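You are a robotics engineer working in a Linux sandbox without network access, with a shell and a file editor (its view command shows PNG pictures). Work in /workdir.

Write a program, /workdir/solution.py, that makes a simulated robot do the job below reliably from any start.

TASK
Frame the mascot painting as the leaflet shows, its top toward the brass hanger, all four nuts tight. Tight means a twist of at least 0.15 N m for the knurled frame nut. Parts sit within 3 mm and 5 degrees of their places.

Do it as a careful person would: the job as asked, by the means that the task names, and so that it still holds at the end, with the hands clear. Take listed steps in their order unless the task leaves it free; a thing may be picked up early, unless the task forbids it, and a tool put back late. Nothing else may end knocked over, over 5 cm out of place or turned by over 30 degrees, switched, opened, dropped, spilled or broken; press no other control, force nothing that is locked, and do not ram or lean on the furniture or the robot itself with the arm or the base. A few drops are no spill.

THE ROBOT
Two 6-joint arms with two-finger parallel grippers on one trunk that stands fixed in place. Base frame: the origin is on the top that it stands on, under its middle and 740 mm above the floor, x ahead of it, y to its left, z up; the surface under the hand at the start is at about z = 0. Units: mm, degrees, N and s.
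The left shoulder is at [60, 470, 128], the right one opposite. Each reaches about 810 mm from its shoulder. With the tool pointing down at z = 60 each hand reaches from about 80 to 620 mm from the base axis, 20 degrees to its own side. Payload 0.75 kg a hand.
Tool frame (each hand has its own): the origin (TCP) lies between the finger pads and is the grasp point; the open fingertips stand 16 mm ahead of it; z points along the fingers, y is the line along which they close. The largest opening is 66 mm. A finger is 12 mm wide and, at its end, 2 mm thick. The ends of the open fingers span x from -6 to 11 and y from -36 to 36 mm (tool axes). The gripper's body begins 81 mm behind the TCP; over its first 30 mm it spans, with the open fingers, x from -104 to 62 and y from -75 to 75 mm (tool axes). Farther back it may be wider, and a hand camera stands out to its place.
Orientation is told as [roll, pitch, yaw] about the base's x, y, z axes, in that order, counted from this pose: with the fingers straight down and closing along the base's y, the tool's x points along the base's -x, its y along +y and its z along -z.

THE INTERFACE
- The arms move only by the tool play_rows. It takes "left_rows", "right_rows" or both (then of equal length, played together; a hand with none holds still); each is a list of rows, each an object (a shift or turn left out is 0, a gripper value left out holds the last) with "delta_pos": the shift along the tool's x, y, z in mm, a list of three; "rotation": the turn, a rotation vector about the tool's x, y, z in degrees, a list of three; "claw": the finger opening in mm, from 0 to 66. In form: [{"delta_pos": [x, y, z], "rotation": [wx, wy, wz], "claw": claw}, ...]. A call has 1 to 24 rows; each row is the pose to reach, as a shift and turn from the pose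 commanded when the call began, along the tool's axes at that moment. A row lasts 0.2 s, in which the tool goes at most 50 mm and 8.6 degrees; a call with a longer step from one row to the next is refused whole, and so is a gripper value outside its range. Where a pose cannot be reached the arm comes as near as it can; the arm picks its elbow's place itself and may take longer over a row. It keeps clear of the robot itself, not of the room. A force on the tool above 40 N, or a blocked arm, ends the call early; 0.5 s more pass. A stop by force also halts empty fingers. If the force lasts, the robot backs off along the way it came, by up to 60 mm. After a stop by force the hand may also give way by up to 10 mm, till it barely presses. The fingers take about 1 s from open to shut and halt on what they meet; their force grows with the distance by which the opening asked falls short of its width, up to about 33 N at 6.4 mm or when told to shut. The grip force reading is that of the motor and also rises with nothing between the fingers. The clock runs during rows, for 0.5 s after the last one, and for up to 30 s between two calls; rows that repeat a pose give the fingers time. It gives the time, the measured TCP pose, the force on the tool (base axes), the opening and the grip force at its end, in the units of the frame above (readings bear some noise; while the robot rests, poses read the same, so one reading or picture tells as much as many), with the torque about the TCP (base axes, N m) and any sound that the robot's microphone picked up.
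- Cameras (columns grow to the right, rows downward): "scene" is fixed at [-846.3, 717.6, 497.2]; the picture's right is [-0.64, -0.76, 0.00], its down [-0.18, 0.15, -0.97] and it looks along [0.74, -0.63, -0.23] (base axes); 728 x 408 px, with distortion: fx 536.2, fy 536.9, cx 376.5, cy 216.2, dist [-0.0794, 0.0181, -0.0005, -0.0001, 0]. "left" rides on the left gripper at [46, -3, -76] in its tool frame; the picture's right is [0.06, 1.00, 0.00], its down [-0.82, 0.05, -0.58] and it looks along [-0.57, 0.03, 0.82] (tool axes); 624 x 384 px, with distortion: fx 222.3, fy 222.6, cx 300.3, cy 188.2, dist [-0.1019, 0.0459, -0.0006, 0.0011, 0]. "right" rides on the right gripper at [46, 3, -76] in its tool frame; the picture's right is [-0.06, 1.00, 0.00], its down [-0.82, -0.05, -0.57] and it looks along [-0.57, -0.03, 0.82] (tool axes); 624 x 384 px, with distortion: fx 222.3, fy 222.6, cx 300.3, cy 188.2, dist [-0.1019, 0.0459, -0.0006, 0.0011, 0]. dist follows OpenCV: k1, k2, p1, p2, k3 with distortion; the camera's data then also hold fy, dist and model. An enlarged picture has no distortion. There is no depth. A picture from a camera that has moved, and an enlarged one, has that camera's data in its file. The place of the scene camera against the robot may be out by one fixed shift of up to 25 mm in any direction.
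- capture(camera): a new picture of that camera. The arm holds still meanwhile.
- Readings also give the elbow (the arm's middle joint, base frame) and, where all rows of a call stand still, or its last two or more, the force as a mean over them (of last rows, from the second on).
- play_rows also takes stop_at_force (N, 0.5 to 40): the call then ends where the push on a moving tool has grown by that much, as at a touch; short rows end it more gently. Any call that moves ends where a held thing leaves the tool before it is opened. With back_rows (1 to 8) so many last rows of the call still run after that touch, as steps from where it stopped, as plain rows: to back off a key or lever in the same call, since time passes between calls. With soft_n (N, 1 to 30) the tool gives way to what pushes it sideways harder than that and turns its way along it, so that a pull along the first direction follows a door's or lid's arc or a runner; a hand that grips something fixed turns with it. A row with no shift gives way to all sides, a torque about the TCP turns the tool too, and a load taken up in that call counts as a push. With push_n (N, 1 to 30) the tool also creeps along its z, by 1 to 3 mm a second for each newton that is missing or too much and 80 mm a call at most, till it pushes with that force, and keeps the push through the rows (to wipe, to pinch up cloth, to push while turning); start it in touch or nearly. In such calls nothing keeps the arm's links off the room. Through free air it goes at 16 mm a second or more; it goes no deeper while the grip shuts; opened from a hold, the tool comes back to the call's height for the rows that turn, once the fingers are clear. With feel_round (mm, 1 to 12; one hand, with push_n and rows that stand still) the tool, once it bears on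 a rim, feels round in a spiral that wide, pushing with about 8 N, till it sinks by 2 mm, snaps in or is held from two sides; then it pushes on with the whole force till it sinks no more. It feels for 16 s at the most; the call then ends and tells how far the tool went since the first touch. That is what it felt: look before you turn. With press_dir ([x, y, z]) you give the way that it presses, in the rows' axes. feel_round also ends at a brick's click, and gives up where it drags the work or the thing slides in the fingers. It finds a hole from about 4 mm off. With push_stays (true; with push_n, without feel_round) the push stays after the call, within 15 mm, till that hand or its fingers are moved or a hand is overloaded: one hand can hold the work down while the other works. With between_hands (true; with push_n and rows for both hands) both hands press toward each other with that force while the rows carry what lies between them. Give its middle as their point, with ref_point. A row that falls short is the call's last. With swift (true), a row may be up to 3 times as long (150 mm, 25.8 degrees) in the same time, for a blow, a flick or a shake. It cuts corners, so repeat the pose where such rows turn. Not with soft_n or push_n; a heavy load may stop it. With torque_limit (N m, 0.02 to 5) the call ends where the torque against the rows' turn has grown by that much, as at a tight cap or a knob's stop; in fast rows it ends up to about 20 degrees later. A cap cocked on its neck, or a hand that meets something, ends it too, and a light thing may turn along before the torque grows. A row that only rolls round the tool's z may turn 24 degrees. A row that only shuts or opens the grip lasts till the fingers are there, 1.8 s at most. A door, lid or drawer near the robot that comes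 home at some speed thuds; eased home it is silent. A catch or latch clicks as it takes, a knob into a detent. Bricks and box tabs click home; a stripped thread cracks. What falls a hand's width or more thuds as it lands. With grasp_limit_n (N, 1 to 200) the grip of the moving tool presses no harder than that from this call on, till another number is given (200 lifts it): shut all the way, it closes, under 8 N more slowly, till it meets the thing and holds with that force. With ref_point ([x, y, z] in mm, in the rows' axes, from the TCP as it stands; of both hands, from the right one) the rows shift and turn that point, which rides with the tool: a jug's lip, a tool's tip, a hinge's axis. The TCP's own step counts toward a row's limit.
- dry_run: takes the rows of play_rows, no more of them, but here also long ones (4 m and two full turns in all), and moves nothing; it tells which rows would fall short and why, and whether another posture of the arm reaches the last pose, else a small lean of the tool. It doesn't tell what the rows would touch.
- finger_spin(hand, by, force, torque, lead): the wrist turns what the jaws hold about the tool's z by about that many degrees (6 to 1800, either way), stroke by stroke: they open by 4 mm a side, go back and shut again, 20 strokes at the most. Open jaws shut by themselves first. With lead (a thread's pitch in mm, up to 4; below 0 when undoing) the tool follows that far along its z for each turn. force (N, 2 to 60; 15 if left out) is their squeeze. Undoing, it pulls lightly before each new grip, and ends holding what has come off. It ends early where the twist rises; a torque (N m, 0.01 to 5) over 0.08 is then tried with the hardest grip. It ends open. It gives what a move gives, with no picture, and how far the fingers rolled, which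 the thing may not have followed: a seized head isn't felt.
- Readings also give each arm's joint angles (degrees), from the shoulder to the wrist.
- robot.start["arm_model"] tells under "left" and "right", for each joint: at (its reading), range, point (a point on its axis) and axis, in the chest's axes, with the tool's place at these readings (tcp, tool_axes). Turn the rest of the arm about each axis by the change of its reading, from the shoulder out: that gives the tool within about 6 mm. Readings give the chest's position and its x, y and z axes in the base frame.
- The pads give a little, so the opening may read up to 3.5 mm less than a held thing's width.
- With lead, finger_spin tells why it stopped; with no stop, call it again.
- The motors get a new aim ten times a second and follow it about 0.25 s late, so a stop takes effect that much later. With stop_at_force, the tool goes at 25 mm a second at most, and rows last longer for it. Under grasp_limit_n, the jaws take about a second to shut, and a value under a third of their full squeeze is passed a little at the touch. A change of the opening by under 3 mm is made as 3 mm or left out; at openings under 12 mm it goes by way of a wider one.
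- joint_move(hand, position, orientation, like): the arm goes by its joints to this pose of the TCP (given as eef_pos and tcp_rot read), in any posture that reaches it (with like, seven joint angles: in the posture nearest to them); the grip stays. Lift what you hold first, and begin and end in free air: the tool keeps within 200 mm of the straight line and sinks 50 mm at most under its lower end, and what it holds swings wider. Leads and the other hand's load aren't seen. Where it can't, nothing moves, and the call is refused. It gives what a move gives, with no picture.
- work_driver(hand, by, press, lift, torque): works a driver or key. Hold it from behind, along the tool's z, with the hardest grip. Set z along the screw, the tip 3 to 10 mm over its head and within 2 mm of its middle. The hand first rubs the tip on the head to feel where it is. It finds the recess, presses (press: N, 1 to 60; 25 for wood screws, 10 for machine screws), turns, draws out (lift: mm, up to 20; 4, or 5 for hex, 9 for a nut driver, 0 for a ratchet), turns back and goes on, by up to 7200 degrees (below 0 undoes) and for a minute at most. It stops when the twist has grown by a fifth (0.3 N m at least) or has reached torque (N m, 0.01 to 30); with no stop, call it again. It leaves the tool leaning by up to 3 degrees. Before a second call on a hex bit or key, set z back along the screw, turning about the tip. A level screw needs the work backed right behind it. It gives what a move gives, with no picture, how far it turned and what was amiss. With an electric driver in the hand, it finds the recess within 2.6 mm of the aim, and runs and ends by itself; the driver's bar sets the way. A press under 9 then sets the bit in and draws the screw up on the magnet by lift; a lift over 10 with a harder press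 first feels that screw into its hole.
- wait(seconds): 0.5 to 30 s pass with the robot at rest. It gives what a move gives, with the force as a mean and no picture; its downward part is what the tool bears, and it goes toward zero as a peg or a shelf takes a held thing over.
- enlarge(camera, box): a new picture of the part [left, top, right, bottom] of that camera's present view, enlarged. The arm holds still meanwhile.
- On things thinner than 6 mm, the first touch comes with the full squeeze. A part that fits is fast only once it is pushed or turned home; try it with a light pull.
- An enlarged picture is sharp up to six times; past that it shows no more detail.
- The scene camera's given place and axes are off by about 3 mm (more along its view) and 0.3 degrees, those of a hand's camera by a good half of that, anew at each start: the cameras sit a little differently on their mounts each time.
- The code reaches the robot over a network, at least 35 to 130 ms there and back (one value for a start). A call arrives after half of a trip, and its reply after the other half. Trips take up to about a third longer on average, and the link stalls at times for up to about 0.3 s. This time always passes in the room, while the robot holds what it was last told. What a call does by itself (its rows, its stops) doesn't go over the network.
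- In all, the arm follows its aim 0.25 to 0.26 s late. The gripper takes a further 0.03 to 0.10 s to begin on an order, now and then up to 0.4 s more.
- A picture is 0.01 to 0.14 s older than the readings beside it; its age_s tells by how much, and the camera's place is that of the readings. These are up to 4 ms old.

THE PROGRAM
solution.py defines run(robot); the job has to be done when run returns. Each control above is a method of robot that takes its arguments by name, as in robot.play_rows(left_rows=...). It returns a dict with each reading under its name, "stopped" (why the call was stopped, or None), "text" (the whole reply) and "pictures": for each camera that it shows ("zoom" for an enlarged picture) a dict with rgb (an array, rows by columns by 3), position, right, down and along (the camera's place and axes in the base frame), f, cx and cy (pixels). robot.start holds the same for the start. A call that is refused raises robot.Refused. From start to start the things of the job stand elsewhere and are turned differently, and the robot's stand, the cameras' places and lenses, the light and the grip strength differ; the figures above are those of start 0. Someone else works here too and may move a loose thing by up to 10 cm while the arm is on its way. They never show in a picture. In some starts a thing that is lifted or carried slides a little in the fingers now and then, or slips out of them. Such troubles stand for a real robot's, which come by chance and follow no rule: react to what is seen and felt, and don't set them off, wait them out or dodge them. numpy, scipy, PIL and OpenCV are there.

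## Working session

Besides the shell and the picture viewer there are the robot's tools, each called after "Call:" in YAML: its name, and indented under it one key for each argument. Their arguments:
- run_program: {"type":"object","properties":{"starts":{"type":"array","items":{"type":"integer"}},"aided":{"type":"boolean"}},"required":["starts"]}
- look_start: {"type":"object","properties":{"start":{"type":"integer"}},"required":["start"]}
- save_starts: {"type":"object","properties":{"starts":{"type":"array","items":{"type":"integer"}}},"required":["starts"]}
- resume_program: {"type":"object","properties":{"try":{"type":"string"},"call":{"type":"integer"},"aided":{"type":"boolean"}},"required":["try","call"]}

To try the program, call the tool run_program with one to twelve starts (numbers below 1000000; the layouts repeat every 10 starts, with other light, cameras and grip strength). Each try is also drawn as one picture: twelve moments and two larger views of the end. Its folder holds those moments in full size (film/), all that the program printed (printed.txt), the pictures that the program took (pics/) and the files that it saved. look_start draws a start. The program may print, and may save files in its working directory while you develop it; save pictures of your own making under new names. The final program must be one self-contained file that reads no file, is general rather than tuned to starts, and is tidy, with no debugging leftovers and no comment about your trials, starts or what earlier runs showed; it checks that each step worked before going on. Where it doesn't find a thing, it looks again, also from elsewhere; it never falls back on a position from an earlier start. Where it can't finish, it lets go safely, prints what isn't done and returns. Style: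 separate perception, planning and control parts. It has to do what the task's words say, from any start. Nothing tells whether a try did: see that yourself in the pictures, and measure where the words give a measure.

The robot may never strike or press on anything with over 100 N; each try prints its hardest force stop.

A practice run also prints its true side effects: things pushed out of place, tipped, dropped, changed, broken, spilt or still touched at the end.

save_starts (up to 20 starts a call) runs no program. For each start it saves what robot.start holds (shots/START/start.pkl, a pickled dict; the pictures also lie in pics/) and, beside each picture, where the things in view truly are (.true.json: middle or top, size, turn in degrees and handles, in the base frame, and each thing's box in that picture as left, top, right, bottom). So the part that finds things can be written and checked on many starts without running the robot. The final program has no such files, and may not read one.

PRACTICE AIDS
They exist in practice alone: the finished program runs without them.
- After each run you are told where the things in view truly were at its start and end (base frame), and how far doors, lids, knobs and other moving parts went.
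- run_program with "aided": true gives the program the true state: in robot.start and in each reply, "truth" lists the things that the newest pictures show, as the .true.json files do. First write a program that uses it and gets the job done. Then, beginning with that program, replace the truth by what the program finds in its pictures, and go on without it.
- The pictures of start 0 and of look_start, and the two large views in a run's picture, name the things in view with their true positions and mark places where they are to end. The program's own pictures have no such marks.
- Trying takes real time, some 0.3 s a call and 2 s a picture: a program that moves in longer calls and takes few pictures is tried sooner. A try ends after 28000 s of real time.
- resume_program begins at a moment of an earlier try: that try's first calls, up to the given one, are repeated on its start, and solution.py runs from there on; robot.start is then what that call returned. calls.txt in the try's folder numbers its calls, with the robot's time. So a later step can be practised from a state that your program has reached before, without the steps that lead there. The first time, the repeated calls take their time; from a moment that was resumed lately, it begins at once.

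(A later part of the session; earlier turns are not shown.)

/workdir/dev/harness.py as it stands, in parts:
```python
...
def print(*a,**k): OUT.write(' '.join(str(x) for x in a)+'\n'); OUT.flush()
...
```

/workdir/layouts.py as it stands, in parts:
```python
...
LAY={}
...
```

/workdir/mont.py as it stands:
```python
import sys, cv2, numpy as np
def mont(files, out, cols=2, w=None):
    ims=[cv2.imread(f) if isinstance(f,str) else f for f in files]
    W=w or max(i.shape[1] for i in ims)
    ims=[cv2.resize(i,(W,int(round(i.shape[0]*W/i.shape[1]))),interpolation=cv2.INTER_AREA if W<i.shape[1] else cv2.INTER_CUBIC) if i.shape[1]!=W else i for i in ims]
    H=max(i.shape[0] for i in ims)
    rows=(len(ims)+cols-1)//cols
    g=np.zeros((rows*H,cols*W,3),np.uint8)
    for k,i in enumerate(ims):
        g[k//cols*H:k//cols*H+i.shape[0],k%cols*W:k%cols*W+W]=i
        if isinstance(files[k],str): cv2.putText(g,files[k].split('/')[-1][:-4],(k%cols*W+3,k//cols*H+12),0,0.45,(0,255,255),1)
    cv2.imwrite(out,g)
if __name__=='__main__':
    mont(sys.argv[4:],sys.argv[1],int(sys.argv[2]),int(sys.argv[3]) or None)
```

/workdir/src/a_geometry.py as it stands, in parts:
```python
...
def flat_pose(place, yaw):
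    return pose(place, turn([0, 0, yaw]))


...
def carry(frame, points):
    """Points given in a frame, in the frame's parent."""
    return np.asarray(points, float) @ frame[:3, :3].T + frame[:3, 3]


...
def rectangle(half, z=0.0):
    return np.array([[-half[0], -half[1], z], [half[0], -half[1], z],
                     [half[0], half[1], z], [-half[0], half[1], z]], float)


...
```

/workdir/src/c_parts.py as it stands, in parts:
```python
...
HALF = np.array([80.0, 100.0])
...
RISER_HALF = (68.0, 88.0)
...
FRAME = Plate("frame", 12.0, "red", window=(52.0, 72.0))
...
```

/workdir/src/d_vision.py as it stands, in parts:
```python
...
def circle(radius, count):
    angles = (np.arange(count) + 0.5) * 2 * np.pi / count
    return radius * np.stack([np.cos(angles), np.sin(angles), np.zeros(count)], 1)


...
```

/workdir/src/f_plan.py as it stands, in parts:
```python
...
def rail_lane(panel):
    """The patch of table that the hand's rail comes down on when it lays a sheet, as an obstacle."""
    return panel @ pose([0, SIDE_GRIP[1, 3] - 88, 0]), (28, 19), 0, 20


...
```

```bash
cd /workdir && cat src/e_find.py
```

```text
# ======================================================================================
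# Perception: the things of the job
# ======================================================================================

def panel_outline(eye):
    return [(outline(rectangle_edges(HALF), PANEL.thickness, eye), "panel")]


def stud_edges(eye, lowest):
    """The studs above a height, in the panel's frame."""
    edges = 0
    for hole in HOLES:
        rim = circle_edges(hole + (STUD_TOP - 1 - PANEL_MIDDLE) * UP, STUD_RADIUS, 12)
        edges += rim.only(~rim.facing(eye))
        edges += flank_edges(hole + (lowest + 1 - PANEL_MIDDLE) * UP, STUD_TOP - lowest - 2, STUD_RADIUS, eye)
    return edges


def bare_panel(eye):
    return [(near_rim(rectangle_edges(HALF), PANEL.thickness, eye) + stud_edges(eye, PANEL_TOP), None)]


def aim_at_panel(view, panel):
    """The panel's pose swung about the camera to where the picture shows it; for a camera whose
    direction is some degrees off."""
    rim = panel_outline(carry(inverse(panel), view.eye))[0][0]
    inner = view.project(carry(panel, np.vstack([rim.middle - 7 * rim.out, rectangle_edges(HALF / 2).middle])))
    outer = view.project(carry(panel, rim.middle + 7 * rim.out))
    pixels = np.vstack([inner, outer])
    signs = np.r_[np.ones(len(inner)), -np.ones(len(outer))]
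    votes = (2 * view.mask("panel") - 1) * view.clear
    rays = np.c_[(pixels - view.centre) / view.focal, np.ones(len(pixels))]
    swings = np.stack(np.meshgrid(np.arange(-9, 9.1, 0.75), np.arange(-9, 9.1, 0.75), [-6, -3, 0, 3, 6]), -1).reshape(-1, 3)
    rays = np.einsum("kij,nj->kni", Rotation.from_rotvec(swings, degrees=True).as_matrix(), rays)
    scores = read_pixels(votes, rays[..., :2] / np.maximum(rays[..., 2:], 0.05) * view.focal + view.centre) @ signs
    return view.camera @ pose(rotation=turn(swings[scores.argmax()])) @ inverse(view.camera) @ panel


def sight_bare_panel(view, panel):
    """Fits the bare panel in a view whose camera pose may be known only roughly."""
    loose = [25, 25, 25, 6, 6, 6]
    rough = fit_edges([view], panel_outline, aim_at_panel(view, panel), loose, (20, 14, 10, 6))
    fits = [fit_edges([view], bare_panel, guess, loose, (5, 4, 3, 2, 1.5, 1.5)) for guess in (rough.frame, panel)]
    return max(fits, key=lambda fit: fit.matched)


def calibrate(sightings, panel):
    """Finds the errors of the arms and the panel's pose that make all sightings of the panel agree.

    A sighting is (arm model, joints, the panel in the camera's frame, information matrix).
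    Sets the errors in the models; gives the panel's pose and each sighting's disagreement."""
    models = list(dict.fromkeys(sighting[0] for sighting in sightings))
    count = len(ERROR_SPREAD)
    prepared = []
    for model, joints, seen, information in sightings:
        # Play in the joints, as it shows at the panel, is added to each sighting's own uncertainty.
        base = inverse(model.read_pose(joints) @ model.read_mount)
        play = np.stack([step_between(seen, base @ model.read_pose(joints + wobble) @ model.read_mount @ seen)
                         for wobble in np.diag(JOINT_PLAY)], 1)
        spread = 2 * np.linalg.inv(information + 1e-4 * np.eye(6)) + play @ play.T + np.diag([0.1] * 3 + [0.003] * 3)
        prepared.append((models.index(model), joints, model.weight_torques(joints), seen,
                         np.linalg.cholesky(np.linalg.inv(spread)).T))

    def panel_at(values):
        return flat_pose([values[0], values[1], PANEL_MIDDLE], values[2])

    def disagreements(values):
        rows = []
        for index, joints, torques, seen, weight in prepared:
            model, errors = models[index], values[3 + index * count:3 + (index + 1) * count]
            rows.append(weight @ step_between(panel_at(values), model.true_pose(joints, errors, torques) @ model.mount(errors) @ seen))
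        return np.array(rows)

    values = np.concatenate([[panel[0, 3], panel[1, 3], yaw_of(panel)]] + [model.errors for model in models])
    trust = np.ones((len(prepared), 1))
    for _ in range(3):
        values = least_squares(lambda v: np.r_[(trust * disagreements(v)).ravel(),
                                               (v[3:].reshape(-1, count) - ERROR_MEAN).ravel() / np.tile(ERROR_SPREAD, len(models))],
                               values, method="lm", xtol=1e-4, ftol=1e-3).x
        sizes = np.linalg.norm(disagreements(values), axis=1)
        trust = 1 / np.sqrt(1 + (sizes[:, None] / 5) ** 4)
    for index, model in enumerate(models):
        model.errors = values[3 + index * count:3 + (index + 1) * count]
    return panel_at(values), sizes


def hide_panel(view, panel, top=PANEL_TOP):
    """Leaves the panel, with its hanger and what is on it, out of a view."""
    view.hide(carry(panel, np.vstack([box(HALF + 2, -6, top - PANEL_MIDDLE + 1), rectangle(RISER_HALF, -PANEL_MIDDLE)])))
    view.hide(carry(panel, box((20, 20), -4, 4) + (HALF[0] + 14) * X_AXIS))
    for hole in HOLES:
        view.hide(carry(panel, hole + box((6, 6), 0, STUD_TOP - PANEL_MIDDLE + 2)))


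def search_stand(views, opaque, centre, reach, yaws):
    """Rough pose of the stand, with pale sheets in the given slots."""
    samples = [(lattice(np.linspace(-62, 62, 5), np.linspace(-62, 62, 7), 14), {"wood": 1, "table": -1}),
               (rectangle_edges((84, 84), 24).middle + 14 * UP, {"wood": -1, "table": 0.5, "pale": 0.5})]
    border = rectangle_edges(HALF - 6, 24).middle
    for slot in opaque:
        samples.append((carry(in_slot(slot), border[border[:, 0] > -40]), {"pale": 1, "table": -1}))
    return search_standing(views, samples, centre, reach, yaws)


def standing_sheet(part, eye):
    """The top edge and the upper part of both ends of a sheet, in its own frame."""
    rim = rectangle_edges(HALF, 10)
    top, ends = rim.only(rim.out[:, 0] > 0.5), rim.only((np.abs(rim.out[:, 1]) > 0.5) & (rim.middle[:, 0] > -50))
    edges = top.moved(part.thickness / 2 * UP) + top.moved(-part.thickness / 2 * UP)
    for sign in (-1, 1):
        corner = np.array([HALF[0], sign * HALF[1], 0])
        edges += line_edges(corner - 0.8 * UP, corner + 0.8 * UP, sign * Y_AXIS, 0.8)
    return edges + outline(ends, part.thickness, eye) if abs(eye[2]) > 15 else edges


def fit_stand(view, guess, sheets):
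    """Fits the stand's rails and the pale sheets in it; `sheets` tells the slot of each sheet."""
    opaque = {part: slot for part, slot in sheets.items() if part.colour}
    rail = rectangle_edges((STAND_HALF, (RAIL_TO - RAIL_FROM) / 2), 12)
    rails = sum(rail.moved([0, slot + side * (RAIL_FROM + RAIL_TO) / 2, STAND_TOP]) for slot in SLOTS for side in (-1, 1))
    base = rectangle_edges((STAND_HALF, STAND_HALF), 7)
    base = base.only(np.abs(base.middle[:, 1:2] - SLOTS).min(1) > RAIL_TO + 4)

    def unhidden(edges, eye):
        for slot in opaque.values():
            level = edges.middle + (eye - edges.middle) * (STAND_FLOOR + 2 * HALF[0] - STAND_TOP) / (eye[2] - STAND_TOP)
            edges = edges.only((level[:, 1] - slot) * np.sign(edges.middle[:, 1] - slot) > 5)
        return edges

    def sheet_edges(eye):
        return [(standing_sheet(part, carry(inverse(in_slot(slot)), eye)).carried(in_slot(slot + 2)), None)
                for part, slot in opaque.items()]

    def rough(eye):
        ends = rails.only(np.abs(rails.out[:, 0]) > 0.5)
        return [(unhidden(ends + outline(base, STAND_FLOOR, eye).moved(STAND_FLOOR / 2 * UP), eye), None)] + sheet_edges(eye)

    def fine(eye):
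        return rough(eye) + [(unhidden(rails.only(np.abs(rails.out[:, 1]) > 0.5), eye), None)]

    spread = [20, 20, 0.5, 0.1, 0.1, 8]
    begin = fit_edges([view], rough, guess, spread, (12, 8, 5, 4)).frame
    return fit_edges([view], fine, guess, spread, (3, 2.5, 2), begin)


def fit_standing_sheet(view, part, guess):
    return fit_edges([view], lambda eye: [(standing_sheet(part, eye), None)], guess, [0.7, 5, 3, 1, 0.3, 0.1], (6, 4, 2, 1.5))


def plate_model(part, holes=True):
    """Edge model of a layer that is seen from its face."""
    def model(eye):
        contour = rectangle_edges(HALF, 10)
        if part.window:
            contour += rectangle_edges(part.window, 10).flipped()
        if holes:
            contour += sum(circle_edges(hole, HOLE_RADIUS, 10) for hole in HOLES).flipped()
        edges = outline(contour, part.thickness, eye) if part.thickness < 4 else near_rim(contour, part.thickness, eye)
        if part.picture:
            edges += near_rim(rectangle_edges(part.picture, 10), part.thickness, eye)
        return [(edges, None)]
    return model


def stack_model(top):
    """Edge model of the studs and of the uppermost opaque part on them, in the panel's frame."""
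    level = face_height(top)
    height = (level - top.thickness / 2 - PANEL_MIDDLE) * UP

    def model(eye):
        rims = sum(rectangle_edges(half) for half in (HALF, top.window, top.picture) if half is not None)
        return [(near_rim(rims, top.thickness, eye - height).moved(height) + stud_edges(eye, level), None)]
    return model


def fit_stack(view, guess, top, reach=12, swing=6):
    """Fits the panel by what lies uppermost on it."""
    level = face_height(top)
    face = pose((level - PANEL_MIDDLE) * UP)
    halves = [half for half in (HALF, top.window, top.picture) if half is not None]
    begin = search_rectangles(view, guess @ face, halves, reach, swing)[1] @ inverse(face)
    return fit_edges([view], stack_model(top), begin, [3, 3, 2, 0.5, 0.5, 1], (3, 2, 1.5, 1))


def find_stack(view, near, top):
    """Rough pose of the panel, by the colour of what lies uppermost on it, with a score up to 1."""
    middle = face_height(top) - top.thickness / 2
    score, guess = search_flat([view], top.colour, middle, HALF, top.window or top.picture,
                               near[:2, 3] - 280, near[:2, 3] + 280, yaw_of(near) + np.arange(-40, 41, 4))

    def model(eye):
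        return [(outline(rectangle_edges(HALF), top.thickness, eye), top.colour)]

    return score, levelled(fit_edges([view], model, guess, [5, 5, 0.01, 0.01, 0.01, 3], (8, 5, 3)).frame, PANEL_MIDDLE)


def fit_studs(views, guess, level):
    """Fits the panel by its studs alone, since the layers have a millimetre of play on them."""
    return fit_edges(views, lambda eye: [(stud_edges(eye, level), None)], guess, [0.7, 0.7, 0.1, 0.02, 0.02, 0.3], (1.8, 1.2, 0.8))


def fit_corner(view, guess, top):
    """Fits the corner of the frame around a stud. Poses are those of the stud's top."""
    hole = top * [1, 1, 0]
    rims = (rectangle_edges(HALF, 3) + rectangle_edges(FRAME.window, 3)).moved(-hole)
    edges = rims.only(np.linalg.norm(rims.middle, axis=1) < 50) + circle_edges(np.zeros(3), HOLE_RADIUS, 16)
    edges = edges.moved((STACK_TOP - STUD_TOP) * UP)
    return fit_nearby(view, lambda eye: [(edges, None)], guess, [2, 2, 1, 0.2, 0.2, 0.7], 4, 2, (1.6, 1.2, 0.8, 0.5, 0.4))


def fit_stud(view, corner, top):
    """Fits the top of a stud within the frame's hole, in which it has a millimetre of play."""
    def stud(eye):
        return [(stud_edges(eye + top, STACK_TOP).moved(-top) + circle_edges(np.zeros(3), STUD_RADIUS - 1, 10), None)]

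    return fit_nearby(view, stud, corner, [0.7, 0.7, 0.02, 0.02, 0.02, 0.02], 1, 1, (1, 0.6, 0.4))


def is_bare(view, stud):
    """Whether a fitted stud is in plain sight, with no brass of a nut round it."""
    return stud.quality > 0.65 and view.share("brass", carry(stud.frame, circle(8, 16) + (STACK_TOP - STUD_TOP) * UP)) < 0.3


def fit_layer(view, part, guess, reach, swing):
    """Fits a layer that is seen from its face, and is off its guessed pose mostly within its own plane."""
    face = pose(part.thickness / 2 * UP)
    halves = [half for half in (HALF, part.window, part.picture) if half is not None]
    begin = search_rectangles(view, guess @ face, halves, reach, swing)[1] @ inverse(face)
    spread, faint = [2, 2, 2, 1.5, 1, 1], 2.5 if part.colour else 0.8
    rough = fit_edges([view], plate_model(part, holes=False), begin, spread, (3, 2, 1.5), faint=faint)
    return fit_edges([view], plate_model(part), begin, spread, (1.2, 0.8), rough.frame, faint)


def frame_outline(eye):
    return [(outline(rectangle_edges(HALF) + rectangle_edges(FRAME.window).flipped(), FRAME.thickness, eye), "red")]


def fit_frame(views, guess):
    return fit_edges(views, frame_outline, guess, [10, 10, 1.5, 0.3, 0.3, 5], (10, 6, 4, 3))


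def find_frame(views):
    """The red frame where it lies on the table, or None."""
    score, guess = search_flat(views, "red", FRAME.thickness / 2, HALF, FRAME.window)
    return levelled(fit_frame(views, guess).frame, guess[2, 3]) if score > 0.4 else None


def find_nuts(views, height=0.0, low=(-140, -560), high=(480, 60)):
    """Places of nuts that stand on a level, the likeliest first."""
    cell, radius = 2.0, 12
    brass, glare, pale, table = (np.maximum(top_map(views, name, height + 9, low, high, cell), 0)
                                 for name in ("brass", "glare", "pale", "table"))
    distance = cell * np.hypot(*np.mgrid[-radius:radius + 1, -radius:radius + 1])

    def mean(image, where):
        return cv2.filter2D(image, -1, (where / where.sum()).astype(np.float32))

    disc, ring = distance < 11, (distance > 17) & (distance < 24)
    shiny = np.maximum(brass, glare)
    score = (mean(shiny, disc) - mean(np.maximum(shiny, pale), ring)) * np.minimum(mean(table, ring) / 0.3, 1)
    found = []
    while score.max() > 0.25:
        row, column = np.unravel_index(score.argmax(), score.shape)
        found.append(np.array([low[0] + row * cell, low[1] + column * cell, height + NUT_HEIGHT / 2]))
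        cv2.circle(score, (int(column), int(row)), 10, -1, -1)
    return found


def nut_model(eye):
    knurl = outline(circle_edges(np.zeros(3), NUT_RADIUS, 24), 8.8, eye).moved(1.1 * UP)
    return [(knurl + circle_edges(NUT_HEIGHT / 2 * UP, NUT_BORE, 12), None)]


def fit_nut(view, guess, reach, spread):
    rough = fit_nearby(view, nut_model, guess, spread, reach, 5, (4, 3, 2, 1))
    return fit_edges([view], nut_model, rough.frame, spread, (1, 0.6, 0.5))
```

```bash
cd /workdir && cat src/d_vision.py; cat lib.py
```

```text
# ======================================================================================
# Perception: pictures and model fitting
# ======================================================================================

TABLE_HUE = np.array([-0.13, -0.16])
# Convex pieces of one finger in the tool frame, y counted from its pad, with some room to spare.
FINGER_PIECES = (
    [(-9, -2, 19), (10, -2, 19), (10, 5, 19), (-9, 5, 19), (17, -2, -30), (17, 24, -30), (-22, -1, -62), (-22, 20, -62)],
    [(19, 6, -29), (19, 48, -29), (26, 6, -45), (26, 48, -45), (22, 2, -70), (22, 48, -70),
     (-22, -1, -62), (-40, 48, -80), (-40, -1, -80)])


class View:
    """One picture, freed of distortion, with the pose of the camera that took it."""

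    def __init__(self, picture, camera, hue=TABLE_HUE, mount=None, opening=0.0):
        self.camera, self.hue = camera, hue
        self.focal = np.array([picture["f"], picture.get("fy", picture["f"])], float)
        self.centre = np.array([picture["cx"], picture["cy"]], float)
        self.rgb = np.asarray(picture["rgb"], np.float32)
        self.clear = np.ones(self.rgb.shape[:2], np.uint8)
        if np.any(picture.get("dist", 0)):
            self._straighten(np.asarray(picture["dist"], float))
        self.size = np.array(self.rgb.shape[1::-1])
        self.clear = cv2.erode(self.clear, np.ones((5, 5), np.uint8), borderValue=0)
        if mount is not None:
            for piece in FINGER_PIECES:
                for side in (1, -1):
                    self.hide(carry(camera @ inverse(mount), (np.array(piece) + [0, opening / 2, 0]) * [1, side, 1]))
        self._classes = {}

    def _straighten(self, dist, border=20):
        def matrix():
            return np.array([[self.focal[0], 0, self.centre[0]], [0, self.focal[1], self.centre[1]], [0, 0, 1]])
        before = matrix()
        self.centre = self.centre + border
        size = (self.rgb.shape[1] + 2 * border, self.rgb.shape[0] + 2 * border)
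        maps = cv2.initUndistortRectifyMap(before, dist, None, matrix(), size, cv2.CV_32FC1)
        self.rgb = np.maximum(cv2.remap(self.rgb, *maps, cv2.INTER_CUBIC, borderMode=cv2.BORDER_REPLICATE), 0)
        self.clear = cv2.remap(self.clear, *maps, cv2.INTER_NEAREST)

    @property
    def eye(self):
        return self.camera[:3, 3]

    def depth(self, points):
        return (np.asarray(points, float) - self.eye) @ self.camera[:3, 2]

    def project(self, points):
        local = (np.asarray(points, float) - self.eye) @ self.camera[:3, :3]
        return local[..., :2] / np.maximum(local[..., 2:], 3.0) * self.focal + self.centre

    def on_level(self, pixels, height):
        """Where the rays of pixels meet a level plane."""
        flat = (np.asarray(pixels, float) - self.centre) / self.focal
        rays = np.concatenate([flat, np.ones(flat.shape[:-1] + (1,))], -1) @ self.camera[:3, :3].T
        return self.eye + rays * (height - self.eye[2]) / np.minimum(rays[..., 2:], -1e-3)

    def hide(self, corners):
        """Leaves out the part of the picture that a convex body covers."""
        hull = cv2.convexHull(np.clip(self.project(corners), -2e4, 2e4).astype(np.int32))
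        cv2.fillConvexPoly(self.clear, hull, 0)

    def shows(self, points):
        return read_pixels(self.clear, self.project(points), cv2.INTER_NEAREST) > 0

    def hues(self):
        """Red and blue against green on a log scale, counted from the table's colour."""
        logs = np.log(cv2.GaussianBlur(self.rgb, (0, 0), 0.8) + 4)
        return logs[..., 0] - logs[..., 1] - self.hue[0], logs[..., 2] - logs[..., 1] - self.hue[1]

    def mask(self, name):
        """1 where the picture has the named colour class, else 0."""
        if not self._classes:
            red, blue = self.hues()
            light = self.rgb.max(2)
            wood = (blue < -0.07) & (blue > 0.1 - 1.3 * red) & (light > 30)
            classes = {
                "panel": wood & (red > 0.33) & (red < 0.9),
                "wood": wood & (red > 0.22) & (red < 0.9),
                "red": (red > 0.8) & (blue > -0.45) & (light > 45),
                "brass": (red > 0.1) & (red < 0.7) & (blue < -0.12 - 0.9 * red) & (light > 45),
                "pale": (red > 0.08) & (red < 0.36) & (blue > -0.12) & (blue < 0.22) & (light > 85),
                "table": (np.abs(red + 0.02) < 0.08) & (np.abs(blue) < 0.09) & (light > 50) & (self.rgb[..., 0] < 228),
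                "glare": (self.rgb[..., 0] > 228) & (red > 0.06) & (blue < 0.16),
                "dark": light < 70}
            self._classes = {key: value.astype(np.float32) for key, value in classes.items()}
        return self._classes[name]

    def share(self, name, points):
        """The part of the points in sight that have the named colour; nan if none is in sight."""
        seen = self.shows(points)
        return read_pixels(self.mask(name), self.project(points))[seen].mean() if seen.any() else np.nan


def read_pixels(image, pixels, how=cv2.INTER_LINEAR):
    pixels = np.clip(pixels, -3e4, 3e4).astype(np.float32)
    shape = pixels.shape[:-1]
    grid = pixels.reshape(shape[0], -1, 2)
    return cv2.remap(image, grid[..., 0], grid[..., 1], how).reshape(shape + image.shape[2:])


def table_hue(view):
    """The colour of the table top as this camera renders it."""
    hues = np.stack(view.hues(), -1)[(view.rgb[..., 1] > 70) & (view.clear > 0)]
    middle = np.zeros(2)
    for radius in (0.1, 0.08, 0.06, 0.05):
        near = np.linalg.norm(hues - middle, axis=1) < radius
        if near.sum() > 500:
            middle = np.median(hues[near], 0)
    return view.hue + middle


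class Edges:
    """Short pieces of a model's edges: middles, directions, outward normals and lengths."""

    def __init__(self, middle, along, out, length):
        self.middle, self.along, self.out, self.length = middle, along, out, length

    def __add__(self, other):
        return Edges(*(np.concatenate(pair) for pair in zip(self.arrays(), other.arrays())))

    def __radd__(self, _):
        return self

    def arrays(self):
        return self.middle, self.along, self.out, self.length

    def only(self, keep):
        return Edges(*(array[keep] for array in self.arrays()))

    def moved(self, shift):
        return Edges(self.middle + shift, self.along, self.out, self.length)

    def carried(self, frame):
        return Edges(carry(frame, self.middle), self.along @ frame[:3, :3].T, self.out @ frame[:3, :3].T, self.length)

    def flipped(self):
        return Edges(self.middle, self.along, -self.out, self.length)

    def facing(self, eye):
        return np.sum((eye - self.middle) * self.out, 1) > 0


def line_edges(first, last, out, spacing=8.0):
    first, last = np.asarray(first, float), np.asarray(last, float)
    length = np.linalg.norm(last - first)
    count = max(1, int(round(length / spacing)))
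    middle = first + (last - first) * ((np.arange(count) + 0.5) / count)[:, None]
    return Edges(middle, np.tile(unit(last - first), (count, 1)), np.tile(out, (count, 1)).astype(float),
                 np.full(count, length / count))


def rectangle_edges(half, spacing=8.0):
    corners = rectangle(half)
    return sum(line_edges(a, b, np.cross(unit(b - a), UP), spacing) for a, b in zip(corners, np.roll(corners, -1, 0)))


def circle(radius, count):
    angles = (np.arange(count) + 0.5) * 2 * np.pi / count
    return radius * np.stack([np.cos(angles), np.sin(angles), np.zeros(count)], 1)


def circle_edges(centre, radius, count):
    out = circle(1.0, count)
    return Edges(centre + radius * out, np.cross(UP, out), out, np.full(count, min(0.4, 6.3 / count) * radius))


def outline(contour, thickness, eye):
    """Of a flat body's two rims, everywhere the one that is seen against the background."""
    upper = thickness / 2 * np.sign(eye[2])
    return contour.moved(np.where(contour.facing(eye), -upper, upper)[:, None] * UP)


def near_rim(contour, thickness, eye):
    return contour.moved(thickness / 2 * np.sign(eye[2]) * UP)


def flank_edges(foot, height, radius, eye, spacing=4.0):
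    """The two sides of an upright cylinder as seen from the eye."""
    side = unit(np.cross(UP, eye - foot))
    return sum(line_edges(foot + radius * out, foot + radius * out + height * UP, out, spacing) for out in (side, -side))


def find_edges(view, frame, edges, colour, reach, faint):
    """Searches across each edge piece, up to `reach` mm, for the border of a colour class, or for
    any change of colour. Gives the pieces found, their pixels, their normals and their weights."""
    middle = carry(frame, edges.middle)
    at = view.project(middle)
    half = view.project(middle + edges.along @ frame[:3, :3].T * edges.length[:, None] / 2) - at
    normal = unit(half[:, ::-1] * [1, -1])
    normal *= np.where(np.sum((view.project(middle + edges.out @ frame[:3, :3].T) - at) * normal, 1) < 0, -1, 1)[:, None]
    span = np.clip(reach * view.focal[0] / np.maximum(view.depth(middle), 30), 1.8, 60)
    pitch = 0.5 if span.max() < 16 else 1.0
    offsets = np.arange(-span.max() - 3, span.max() + 3, pitch)
    line = at[:, None] + offsets[None, :, None] * normal[:, None]
    band = line[:, :, None] + np.linspace(-0.85, 0.85, 7)[None, None, :, None] * half[:, None, None]
    profile = read_pixels(view.rgb if colour is None else view.mask(colour), band).mean(2)
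    slope = gaussian_filter1d(profile, 1.5, axis=1, order=1) / pitch
    strength = np.linalg.norm(slope, axis=2) / faint if colour is None else -slope / 0.06
    free = read_pixels(view.clear, line, cv2.INTER_NEAREST) > 0
    peak = np.zeros_like(free)
    peak[:, 1:-1] = (strength[:, 1:-1] >= strength[:, :-2]) & (strength[:, 1:-1] > strength[:, 2:])
    peak &= free & (strength > 1) & (np.abs(offsets) <= span[:, None])
    merit = np.where(peak, np.sqrt(np.abs(strength)) * np.exp(-0.7 * (offsets / span[:, None]) ** 2), 0)
    in_sight = view.shows(middle) & (view.depth(middle) > 30)
    rows = np.flatnonzero((merit.max(1) > 0) & in_sight)
    best = merit[rows].argmax(1)
    before, top, after = (strength[rows, best + k] for k in (-1, 0, 1))
    offset = offsets[best] + pitch * 0.5 * (before - after) / np.minimum(before - 2 * top + after, -1e-6)
    weight = np.clip(top / 2.5, 0, 1) / np.maximum(span[rows] / 4, 0.45)
    return edges.middle[rows], at[rows] + offset[:, None] * normal[rows], normal[rows] * weight[:, None], in_sight.sum()


class Fit:
    """A fitted pose, its information matrix, and how many edge pieces were in sight and matched."""

    def __init__(self, frame, information, in_sight, matched):
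        self.frame, self.information, self.in_sight, self.matched = frame, information, in_sight, matched
        self.quality = matched / max(in_sight, 1)


def fit_edges(views, model, guess, spread, reaches, begin=None, faint=2.5):
    """Moves a model from its guessed pose onto the edges in the views.

    model(eye) lists (edges, colour class) as seen from a point in the model's frame; `spread` is
    how far the guess may be off along and about the model's axes."""
    frame = guess if begin is None else begin
    firmness = 1 / np.asarray(spread, float) ** 2
    result = Fit(frame, np.zeros((6, 6)), 0, 0)
    for reach in reaches:
        found = [(view,) + find_edges(view, frame, edges, colour, reach, faint) for view in views
                 for edges, colour in model(carry(inverse(frame), view.eye)) if len(edges.middle)]
        if sum(len(item[1]) for item in found) < 4:
            return Fit(frame, np.zeros((6, 6)), sum(item[4] for item in found), 0)

        def misses(trial):
            return np.concatenate([np.sum((view.project(carry(trial, points)) - pixels) * normals, 1)
                                   for view, points, pixels, normals, _ in found])

        miss = misses(frame)
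        slope = np.stack([(misses(frame @ step(0.01 * axis)) - miss) / 0.01 for axis in np.eye(6)], 1)
        off, change = step_between(guess, frame), np.zeros(6)
        for softness in (3.0, 2.0, 1.5, 1.0, 1.0, 1.0):
            weight = 1 / (1 + ((miss + slope @ change) / softness) ** 2) ** 2
            information = slope.T @ (slope * weight[:, None])
            change = -np.linalg.solve(information + np.diag(firmness), slope.T @ (weight * miss) + firmness * off)
        frame = frame @ step(change)
        result = Fit(frame, information, sum(item[4] for item in found), int(np.sum(np.abs(misses(frame)) < 1.5)))
    return result


def fit_nearby(view, model, guess, spread, reach, pitch, reaches):
    """The best fit from beginnings all round the guessed pose, `pitch` apart."""
    offsets = pitch * np.arange(-(reach // pitch), reach // pitch + 1)
    fits = [fit_edges([view], model, guess @ pose(offset), spread, reaches) for offset in lattice(offsets, offsets, 0)]
    return max(fits, key=lambda fit: fit.matched)


def top_map(views, colour, height, low, high, cell):
    """The colour class as seen from above on a level plane: 1 for it, -1 against, 0 if unseen."""
    x, y = np.meshgrid(np.arange(low[0], high[0], cell), np.arange(low[1], high[1], cell), indexing="ij")
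    points = np.stack([x, y, np.full(x.shape, height)], -1)
    result, best = np.zeros(x.shape, np.float32), np.zeros(x.shape)
    for view in views:
        steep = unit(view.eye - points)[..., 2] * view.shows(points) * (view.depth(points) > 30)
        result = np.where(steep > best, 2 * read_pixels(view.mask(colour), view.project(points)) - 1, result)
        best = np.maximum(best, steep)
    return result.astype(np.float32)


def search_flat(views, colour, height, half, window=None, low=(-200, -650), high=(620, 550), yaws=range(-90, 90, 5)):
    """The best place of a level rectangle or ring of one colour, with a score up to 1."""
    cell = 4.0
    seen = top_map(views, colour, height, low, high, cell)
    radius = int((np.hypot(*half) + 12) / cell)
    x, y = cell * np.mgrid[-radius:radius + 1, -radius:radius + 1]
    best = (-np.inf, None)
    for yaw in yaws:
        local = np.abs(np.stack([x, y], -1) @ turn([0, 0, yaw])[:2, :2])
        body = (local < half).all(-1) & ~(local < (window or 0)).all(-1)
        around = (local < np.add(half, 14)).all(-1) & ~body
        template = (0.7 * body / body.sum() - 0.3 * around / around.sum()).astype(np.float32)
        _, score, _, (column, row) = cv2.minMaxLoc(cv2.matchTemplate(seen, template, cv2.TM_CCORR))
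        if score > best[0]:
            best = (score, flat_pose([low[0] + (row + radius) * cell, low[1] + (column + radius) * cell, height], yaw))
    return best


def search_standing(views, samples, centre, reach, yaws):
    """The best place and turn of a thing that stands on the table, with a score up to 1.

    `samples` lists (points of the thing, what each colour class counts there)."""
    votes = [(view, points, sum(worth * view.mask(name) for name, worth in colours.items()) * view.clear)
             for view in views for points, colours in samples]
    offsets = np.arange(-reach, reach + 1, 10.0)
    trials = np.stack(np.meshgrid(centre[0] + offsets, centre[1] + offsets, yaws), -1).reshape(-1, 3)
    nearby = np.stack(np.meshgrid(*[np.arange(-2.0, 3)] * 3), -1).reshape(-1, 3)
    for blur in (4.0, 2.0, 1.0):
        turns = Rotation.from_euler("z", trials[:, 2:], degrees=True).as_matrix().astype(np.float32)
        places = (trials * [1, 1, 0])[:, None]
        scores = np.zeros(len(trials))
        for view, points, image in votes:
            image = cv2.GaussianBlur(image, (0, 0), blur)
            for part in np.array_split(np.arange(len(trials)), len(trials) // 8000 + 1):
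                scores[part] += read_pixels(image, view.project(points @ turns[part].transpose(0, 2, 1) + places[part])).mean(1)
        best = trials[np.argsort(-scores)[:5]]
        trials = (best[:, None] + nearby * [blur, blur, blur / 2]).reshape(-1, 3)
    return scores.max() / len(votes), flat_pose(best[0] * [1, 1, 0], best[0, 2])


def search_rectangles(view, frame, halves, reach, swing):
    """Slides and turns rectangles about one middle in the plane of a frame, onto edges however faint.
    Gives the part of their length that lies on an edge, and the pose."""
    size = np.max(halves, axis=0).astype(int) + reach + 12
    grid = np.stack(np.meshgrid(np.arange(-size[0], size[0] + 1), np.arange(-size[1], size[1] + 1), 0, indexing="ij"), -1)[:, :, 0]
    smooth = cv2.GaussianBlur(view.rgb, (0, 0), max(0.5, 0.6 * view.focal[0] / view.depth(frame[:3, 3])))
    best = (-np.inf, frame)
    for yaw in np.arange(-swing, swing + 0.1, 1.0):
        turned = frame @ flat_pose([0, 0, 0], yaw)
        pixels = view.project(carry(turned, grid))
        image = read_pixels(smooth, pixels)
        seen = cv2.erode(read_pixels(view.clear, pixels, cv2.INTER_NEAREST), np.ones((5, 5), np.uint8)) > 0
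        score = 0
        for order in ((0, 1), (1, 0)):
            rise = np.linalg.norm(np.gradient(cv2.blur(image.transpose(order + (2,)), (15, 1)), axis=0), axis=2)
            crest = rise - cv2.morphologyEx(rise, cv2.MORPH_OPEN, np.ones((7, 1), np.uint8))
            edge = np.where(seen.transpose(order), np.clip(crest - 0.5, 0, 1), 0.3).astype(np.float32)
            edge = cv2.blur(cv2.dilate(edge, np.ones((3, 1), np.uint8)), (1, 3))
            row, column = size[list(order)]
            for half in halves:
                across, along = np.round(half).astype(int)[list(order)]
                sums = cv2.boxFilter(edge, -1, (2 * along + 1, 1), normalize=False)
                for line in (row - across, row + across):
                    score = score + sums[line - reach:line + reach + 1, column - reach:column + reach + 1].transpose(order)
        if score.max() > best[0]:
            best = (score.max(), turned @ pose(np.r_[np.subtract(np.unravel_index(score.argmax(), score.shape), reach), 0]))
    return best[0] / (4 * np.sum(halves)), best[1]


import glob, pickle, sys, time
for f in sorted(glob.glob('/workdir/src/[a-h]_*.py')): exec(compile(open(f).read(),f,'exec'))
from mont import mont
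np.set_printoptions(suppress=True,linewidth=220,precision=2)
def draw(view,model,frame,s=2,im=None,col=(0,0,255)):
    if im is None:
        im=np.clip(view.rgb[:,:,::-1]*(0.6+0.4*view.clear[...,None]),0,255).astype(np.uint8); im=cv2.resize(im,None,fx=s,fy=s,interpolation=cv2.INTER_CUBIC)
    if model:
      for e,_ in model(carry(inverse(frame),view.eye)):
        for p in view.project(carry(frame,e.middle)):
            if np.abs(p).max()<3000: cv2.circle(im,tuple(np.round(((p+.5)*s-.5)*8).astype(int).tolist()),8,col,-1,cv2.LINE_AA,3)
    return im
def mkview(model,pic,q,hue=TABLE_HUE,opening=66):
    j=model.solve(camera_pose(pic)@inverse(model.read_mount),q)
    if j is None: j=q
    v=View(pic,model.true_pose(j)@model.mount(),hue,model.mount(),opening); v.joints=j; return v

def loadrun(name):
    d=glob.glob('/workdir/runs/'+name+'*')[0]
    st,log,views=pickle.load(open(d+'/log.pkl','rb'))
    files=[f for f in sorted(glob.glob(d+'/pics/*.png'),key=lambda f:int(f.split('/')[-1].split('_')[0])) if '/000_' not in f and 'scene' not in f]
    files=files[len(files)-len(views):]
    class Views:
        meta=views; dir=d
        def __len__(s): return len(views)
        def file(s,i): return files[i]
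        def __getitem__(s,i):
            m=views[i]; p=dict(m['meta']); p['rgb']=cv2.imread(files[i])[:,:,::-1]
            v=View(p,m['camera'],m['hue'],m['mount'],m['opening']); v.joints=m['joints']; v.tool=m['camera']@inverse(m['mount']); v.side=m['side']; return v
    assert len(files)==len(views),(len(files),len(views))
    return st,log,Views()
def dataset(s):
    st,log,truth=pickle.load(open(f'/workdir/runs/008_start{s}/log.pkl','rb')); caps=[e for e in log if e[0]=='cap']
    _,err,P,hue=pickle.load(open('/workdir/cal10.pkl','rb'))[s]
    M={k:ArmModel(st,k) for k in ('left','right')}
    for k in M: M[k].errors=err[k]
    return (lambda i: mkview(M[caps[i][1]],caps[i][4],caps[i][3],hue[caps[i][1]])),P,M
def masks(v):
    im=np.zeros(v.rgb.shape,np.uint8)+np.uint8([90,0,90])
    for n,c in (('table',(0,120,0)),('dark',(0,0,0)),('pale',(255,255,255)),('wood',(60,140,200)),('red',(0,0,255)),('brass',(0,255,255))): im[v.mask(n)>0]=c
    return im

def rect(v,T,hx,hy,s=3,g=10):
    a,b=np.meshgrid(np.arange(-hx,hx,1/s),np.arange(-hy,hy,1/s))
    im=read_pixels(v.rgb,v.project(carry(T,np.stack([a,b,0*a],-1))))[:,:,::-1].clip(0,255).astype(np.uint8).copy()
    if g:
        for k in range(-(hx//g)*g,hx,g): cv2.line(im,(int((k+hx)*s),int(hy*s)-4),(int((k+hx)*s),int(hy*s)+4+6*(k%50==0)),(255,0,0))
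        for k in range(-(hy//g)*g,hy,g): cv2.line(im,(int(hx*s)-4,int((k+hy)*s)),(int(hx*s)+4+6*(k%50==0),int((k+hy)*s)),(255,0,0))
    return im
```

View /workdir/start0/pics/000_scene.png

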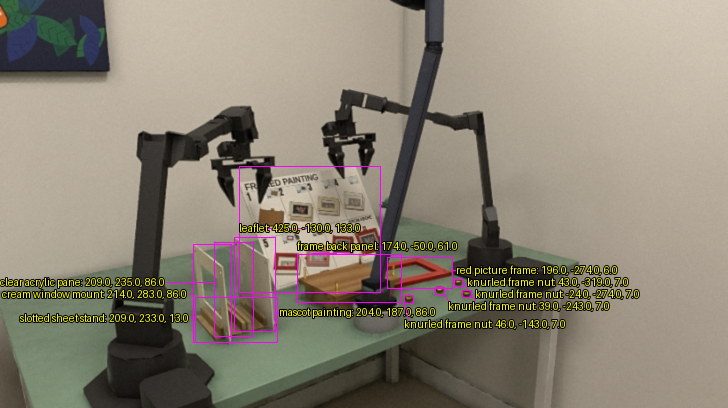

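```bash
cd /workdir && cat layouts.py | head -40; python3 -c "
from layouts import LAY
import numpy as np
for k,v in LAY.items():
    if k<10: print(k,v)
" | cut -c1-700
```

```text
import pickle,glob,json
LAY={}
for s in range(10):
    st,log,truth=pickle.load(open(f'/workdir/runs/008_start{s}/log.pkl','rb'))
    T=list(truth)
    for k in (s,s+10):
        for f in glob.glob(f'/workdir/shots/{k}/pics/*.true.json'):
            j=json.load(open(f)); j=j if isinstance(j,list) else j.get('things',j.get('truth'))
            T+=j
    d={}
    for t in T: d[t['name'],tuple(t['centre'])]=t
    LAY[s]=list(d.values())
if __name__=='__main__':
    for s,L in LAY.items():
        print(s,'; '.join('%s %d,%d %s'%({'k':'nut','l':'leaf','s':'stand','r':'frame','f':'panel'}[t['name'][0]],*t['centre'][:2],'' if 'nut' in t['name'] else int(t['yaw'])) for t in sorted(L,key=lambda t:t['name']) if t['name'][0] in 'klsrf'))
0 [{'name': 'mascot painting', 'centre': [204.0, 187.0, 86.0], 'size': [200.0, 160.0, 3.0], 'yaw': -6.0, 'tilt': 89, 'foot_top_z': [6.0, 166.0], 'box': [336, -31, 409, 75]}, {'name': 'cream window mount', 'centre': [214.0, 283.0, 86.0], 'size': [200.0, 160.0, 2.0], 'yaw': -6.0, 'tilt': 89, 'foot_top_z': [6.0, 166.0], 'box': [400, -55, 586, 90]}, {'name': 'clear acrylic pane', 'centre': [209.0, 235.0, 86.0], 'size': [200.0, 160.0, 3.0], 'yaw': -6.0, 'tilt': 89, 'foot_top_z': [6.0, 166.0], 'box': [379, -37, 488, 85]}, {'name': 'red picture frame', 'centre': [196.0, -274.0, 6.0], 'size': [200.0, 160.0, 12.0], 'yaw': -99.0, 'tilt': 0, 'foot_top_z': [0.0, 12.0], 'box': [-195, -117, 69, 48]}, {'na
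1 [{'name': 'mascot painting', 'centre': [158.0, 199.0, 86.0], 'size': [200.0, 160.0, 3.0], 'yaw': 6.0, 'tilt': 89, 'foot_top_z': [6.0, 166.0], 'box': [168, -32, 230, 76]}, {'name': 'cream window mount', 'centre': [148.0, 294.0, 86.0], 'size': [200.0, 160.0, 2.0], 'yaw': 6.0, 'tilt': 89, 'foot_top_z': [6.0, 166.0], 'box': [269, -31, 281, 72]}, {'name': 'clear acrylic pane', 'centre': [153.0, 246.0, 86.0], 'size': [200.0, 160.0, 3.0], 'yaw': 6.0, 'tilt': 89, 'foot_top_z': [6.0, 166.0], 'box': [218, -31, 255, 74]}, {'name': 'red picture frame', 'centre': [226.0, -225.0, 6.0], 'size': [200.0, 160.0, 12.0], 'yaw': -84.0, 'tilt': 0, 'foot_top_z': [0.0, 12.0], 'box': [-195, -117, 46, 74]}, {'name'
2 [{'name': 'mascot painting', 'centre': [177.0, 158.0, 86.0], 'size': [200.0, 160.0, 3.0], 'yaw': 13.0, 'tilt': 89, 'foot_top_z': [6.0, 166.0], 'box': [358, -33, 436, 40]}, {'name': 'cream window mount', 'centre': [155.0, 252.0, 86.0], 'size': [200.0, 160.0, 2.0], 'yaw': 13.0, 'tilt': 89, 'foot_top_z': [6.0, 166.0], 'box': [442, -90, 711, 23]}, {'name': 'clear acrylic pane', 'centre': [166.0, 205.0, 86.0], 'size': [200.0, 160.0, 3.0], 'yaw': 13.0, 'tilt': 89, 'foot_top_z': [6.0, 166.0], 'box': [415, -45, 543, 29]}, {'name': 'red picture frame', 'centre': [195.0, -246.0, 6.0], 'size': [200.0, 160.0, 12.0], 'yaw': -82.0, 'tilt': 0, 'foot_top_z': [0.0, 12.0], 'box': [-192, -110, 95, 23]}, {'na
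3 [{'name': 'mascot painting', 'centre': [212.0, 262.0, 86.0], 'size': [200.0, 160.0, 3.0], 'yaw': 25.0, 'tilt': 89, 'foot_top_z': [6.0, 166.0], 'box': [211, -31, 245, -6]}, {'name': 'cream window mount', 'centre': [171.0, 349.0, 86.0], 'size': [200.0, 160.0, 2.0], 'yaw': 25.0, 'tilt': 89, 'foot_top_z': [6.0, 166.0]}, {'name': 'clear acrylic pane', 'centre': [191.0, 306.0, 86.0], 'size': [200.0, 160.0, 3.0], 'yaw': 25.0, 'tilt': 89, 'foot_top_z': [6.0, 166.0]}, {'name': 'red picture frame', 'centre': [189.0, -243.0, 6.0], 'size': [200.0, 160.0, 12.0], 'yaw': -87.0, 'tilt': 0, 'foot_top_z': [0.0, 12.0]}, {'name': 'knurled frame nut', 'centre': [71.0, -100.0, 7.0], 'size': [22.0, 22.0, 13.0], 
4 [{'name': 'mascot painting', 'centre': [177.0, 211.0, 86.0], 'size': [200.0, 160.0, 3.0], 'yaw': -9.0, 'tilt': 89, 'foot_top_z': [6.0, 166.0]}, {'name': 'cream window mount', 'centre': [193.0, 306.0, 86.0], 'size': [200.0, 160.0, 2.0], 'yaw': -9.0, 'tilt': 89, 'foot_top_z': [6.0, 166.0]}, {'name': 'clear acrylic pane', 'centre': [185.0, 258.0, 86.0], 'size': [200.0, 160.0, 3.0], 'yaw': -9.0, 'tilt': 89, 'foot_top_z': [6.0, 166.0]}, {'name': 'red picture frame', 'centre': [215.0, -186.0, 6.0], 'size': [200.0, 160.0, 12.0], 'yaw': -70.0, 'tilt': 0, 'foot_top_z': [0.0, 12.0]}, {'name': 'knurled frame nut', 'centre': [56.0, -112.0, 7.0], 'size': [22.0, 22.0, 13.0], 'yaw': -102.0, 'tilt': 0, 'f
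5 [{'name': 'mascot painting', 'centre': [230.0, 214.0, 86.0], 'size': [200.0, 160.0, 3.0], 'yaw': 17.0, 'tilt': 89, 'foot_top_z': [6.0, 166.0], 'box': [-195, -117, 153, 61]}, {'name': 'cream window mount', 'centre': [202.0, 306.0, 86.0], 'size': [200.0, 160.0, 2.0], 'yaw': 17.0, 'tilt': 89, 'foot_top_z': [6.0, 166.0], 'box': [129, -34, 224, 21]}, {'name': 'clear acrylic pane', 'centre': [216.0, 260.0, 86.0], 'size': [200.0, 160.0, 3.0], 'yaw': 17.0, 'tilt': 89, 'foot_top_z': [6.0, 166.0], 'box': [4, -56, 188, 37]}, {'name': 'red picture frame', 'centre': [214.0, -181.0, 6.0], 'size': [200.0, 160.0, 12.0], 'yaw': -77.0, 'tilt': 0, 'foot_top_z': [0.0, 12.0]}, {'name': 'knurled frame nut', 'ce
6 [{'name': 'mascot painting', 'centre': [107.0, 195.0, 86.0], 'size': [200.0, 160.0, 3.0], 'yaw': -30.0, 'tilt': 89, 'foot_top_z': [6.0, 166.0]}, {'name': 'cream window mount', 'centre': [155.0, 278.0, 86.0], 'size': [200.0, 160.0, 2.0], 'yaw': -30.0, 'tilt': 89, 'foot_top_z': [6.0, 166.0], 'box': [445, -100, 745, 32]}, {'name': 'clear acrylic pane', 'centre': [131.0, 236.0, 86.0], 'size': [200.0, 160.0, 3.0], 'yaw': -30.0, 'tilt': 89, 'foot_top_z': [6.0, 166.0], 'box': [420, -36, 480, 1]}, {'name': 'red picture frame', 'centre': [270.0, -335.0, 6.0], 'size': [200.0, 160.0, 12.0], 'yaw': -97.0, 'tilt': 0, 'foot_top_z': [0.0, 12.0], 'box': [-195, -117, 95, 83]}, {'name': 'knurled frame nut',
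7 [{'name': 'mascot painting', 'centre': [160.0, 207.0, 86.0], 'size': [200.0, 160.0, 3.0], 'yaw': 31.0, 'tilt': 89, 'foot_top_z': [6.0, 166.0], 'box': [381, -39, 506, 25]}, {'name': 'cream window mount', 'centre': [111.0, 290.0, 86.0], 'size': [200.0, 160.0, 2.0], 'yaw': 31.0, 'tilt': 89, 'foot_top_z': [6.0, 166.0]}, {'name': 'clear acrylic pane', 'centre': [136.0, 248.0, 86.0], 'size': [200.0, 160.0, 3.0], 'yaw': 31.0, 'tilt': 89, 'foot_top_z': [6.0, 166.0]}, {'name': 'red picture frame', 'centre': [206.0, -265.0, 6.0], 'size': [200.0, 160.0, 12.0], 'yaw': -93.0, 'tilt': 0, 'foot_top_z': [0.0, 12.0], 'box': [-188, -103, 55, 54]}, {'name': 'knurled frame nut', 'centre': [34.0, -114.0, 7.0],
8 [{'name': 'mascot painting', 'centre': [129.0, 222.0, 86.0], 'size': [200.0, 160.0, 3.0], 'yaw': 5.0, 'tilt': 89, 'foot_top_z': [6.0, 166.0], 'box': [109, -36, 195, 28]}, {'name': 'cream window mount', 'centre': [121.0, 318.0, 86.0], 'size': [200.0, 160.0, 2.0], 'yaw': 5.0, 'tilt': 89, 'foot_top_z': [6.0, 166.0], 'box': [225, -31, 255, 23]}, {'name': 'clear acrylic pane', 'centre': [125.0, 270.0, 86.0], 'size': [200.0, 160.0, 3.0], 'yaw': 5.0, 'tilt': 89, 'foot_top_z': [6.0, 166.0], 'box': [170, -32, 225, 26]}, {'name': 'red picture frame', 'centre': [205.0, -176.0, 6.0], 'size': [200.0, 160.0, 12.0], 'yaw': -87.0, 'tilt': 0, 'foot_top_z': [0.0, 12.0], 'box': [-191, -108, 7, 52]}, {'name':
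9 [{'name': 'mascot painting', 'centre': [189.0, 135.0, 86.0], 'size': [200.0, 160.0, 3.0], 'yaw': -19.0, 'tilt': 89, 'foot_top_z': [6.0, 166.0], 'box': [-195, -117, 58, 55]}, {'name': 'cream window mount', 'centre': [221.0, 226.0, 86.0], 'size': [200.0, 160.0, 2.0], 'yaw': -19.0, 'tilt': 89, 'foot_top_z': [6.0, 166.0], 'box': [-88, -82, 129, 101]}, {'name': 'clear acrylic pane', 'centre': [205.0, 180.0, 86.0], 'size': [200.0, 160.0, 3.0], 'yaw': -19.0, 'tilt': 89, 'foot_top_z': [6.0, 166.0], 'box': [-195, -117, 95, 81]}, {'name': 'red picture frame', 'centre': [193.0, -262.0, 6.0], 'size': [200.0, 160.0, 12.0], 'yaw': -73.0, 'tilt': 0, 'foot_top_z': [0.0, 12.0]}, {'name': 'knurled frame nut
```

```bash
cd /workdir && python3 layouts.py; cat > plotlay.py <<'E'
from lib import *
from layouts import LAY
def lay(s):
    L=LAY[s]; g=lambda c:[t for t in L if t['name'][0]==c]
    p=g('f')[0]; panel=flat_pose([p['centre'][0]-14,p['centre'][1],46],0)
    f=g('r')[0]; frame=flat_pose([*f['centre'][:2],6],f['yaw']+90)
    return panel,frame,[np.array([*t['centre'][:2],6.5]) for t in g('k')],g('l')[0],g('s')[0]
def P(p): return (int(300-p[1]*0.45-70),int(260-p[0]*0.45))
def poly(im,pts,c,w=1): cv2.polylines(im,[np.array([P(p) for p in pts])],True,c,w,cv2.LINE_AA)
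def base(s):
    im=np.full((330,500,3),255,np.uint8); panel,frame,nuts,leaf,st=lay(s)
    poly(im,carry(panel,rectangle(HALF)),(0,90,160)); poly(im,carry(panel,rectangle(RISER_HALF)),(0,90,160)); poly(im,carry(panel,rectangle((14,14))+[94,0,0]),(0,160,200))
    poly(im,carry(frame,rectangle(HALF)),(0,0,255)); poly(im,carry(frame,rectangle(FRAME.window)),(0,0,255))
    for n in nuts: cv2.circle(im,P(n),5,(0,160,200),-1)
    cv2.circle(im,P([0,0]),int(47*.45),(0,0,0),1)
    for y in(-470,470): cv2.circle(im,P([60,y]),int(105*.45),(0,0,0),1)
    poly(im,carry(flat_pose(leaf['centre'],leaf['yaw']),rectangle((leaf['size'][0]/2,30))),(200,0,0))
    poly(im,carry(flat_pose(st['centre'],st['yaw']),rectangle((70,70))),(0,120,0))
    l,h=rail_lane(panel)[:2]; poly(im,carry(l,rectangle(h)),(128,128,128))
    cv2.putText(im,str(s),(5,20),0,.6,(0,0,0)); return im
if __name__=='__main__':
    ims=[base(s) for s in range(10)]+[np.full((330,500,3),255,np.uint8)]*2
    cv2.imwrite('v_lay.png',np.vstack([np.hstack(ims[i:i+3]) for i in range(0,12,3)]))
    print(lay(0)[3])
E
python3 plotlay.py
```

```text
0 panel 174,-50 -90; nut 46,-143 ; nut 39,-243 ; nut 43,-319 ; nut -24,-274 ; leaf 425,-130 -85; leaf 424,-130 -85; frame 196,-274 -99; stand 209,233 -96
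1 panel 174,50 -90; nut 82,-130 ; nut -6,-217 ; nut 17,-325 ; nut 50,-55 ; leaf 466,-65 -81; frame 226,-225 -84; stand 153,245 -84
2 panel 174,-50 -90; nut -4,-157 ; nut 62,-271 ; nut -3,-218 ; nut 74,-351 ; leaf 468,-86 -101; frame 195,-246 -82; stand 166,203 -77
3 panel 174,50 -90; nut 71,-100 ; nut 40,-156 ; nut 7,-242 ; nut 63,-269 ; leaf 480,4 -83; frame 189,-243 -87; stand 192,304 -65
4 panel 174,50 -90; nut 56,-112 ; nut 76,-179 ; nut -2,-222 ; nut 133,-340 ; leaf 452,186 -76; frame 215,-186 -70; stand 185,257 -99
5 panel 174,50 -90; nut 74,-52 ; nut -31,-121 ; nut 19,-174 ; nut 45,-287 ; leaf 475,42 -96; frame 214,-181 -77; stand 217,258 -73
6 panel 174,-50 -90; nut 169,-161 ; nut 67,-172 ; nut 130,-314 ; nut 137,-374 ; leaf 403,65 -86; frame 270,-335 -97; stand 130,235 -120
7 panel 174,-50 -90; nut 34,-114 ; nut 80,-226 ; nut 87,-295 ; nut -8,-341 ; leaf 435,-65 -84; frame 206,-265 -93; stand 136,247 -59
8 panel 174,50 -90; nut 76,-33 ; nut 28,-83 ; nut 13,-257 ; nut -7,-307 ; leaf 473,-22 -108; frame 205,-176 -87; stand 125,268 -85
9 panel 174,-50 -90; nut 21,-136 ; nut -20,-219 ; nut -6,-345 ; nut 45,-305 ; leaf 494,-48 -92; frame 193,-262 -73; stand 204,179 -109
{'name': 'leaflet', 'centre': [425.0, -130.0, 133.0], 'size': [420.0, 193.0, 265.0], 'yaw': -85.0, 'tilt': 0, 'foot_top_z': [0.0, 265.0], 'box': [-156, 53, 273, 407]}
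```

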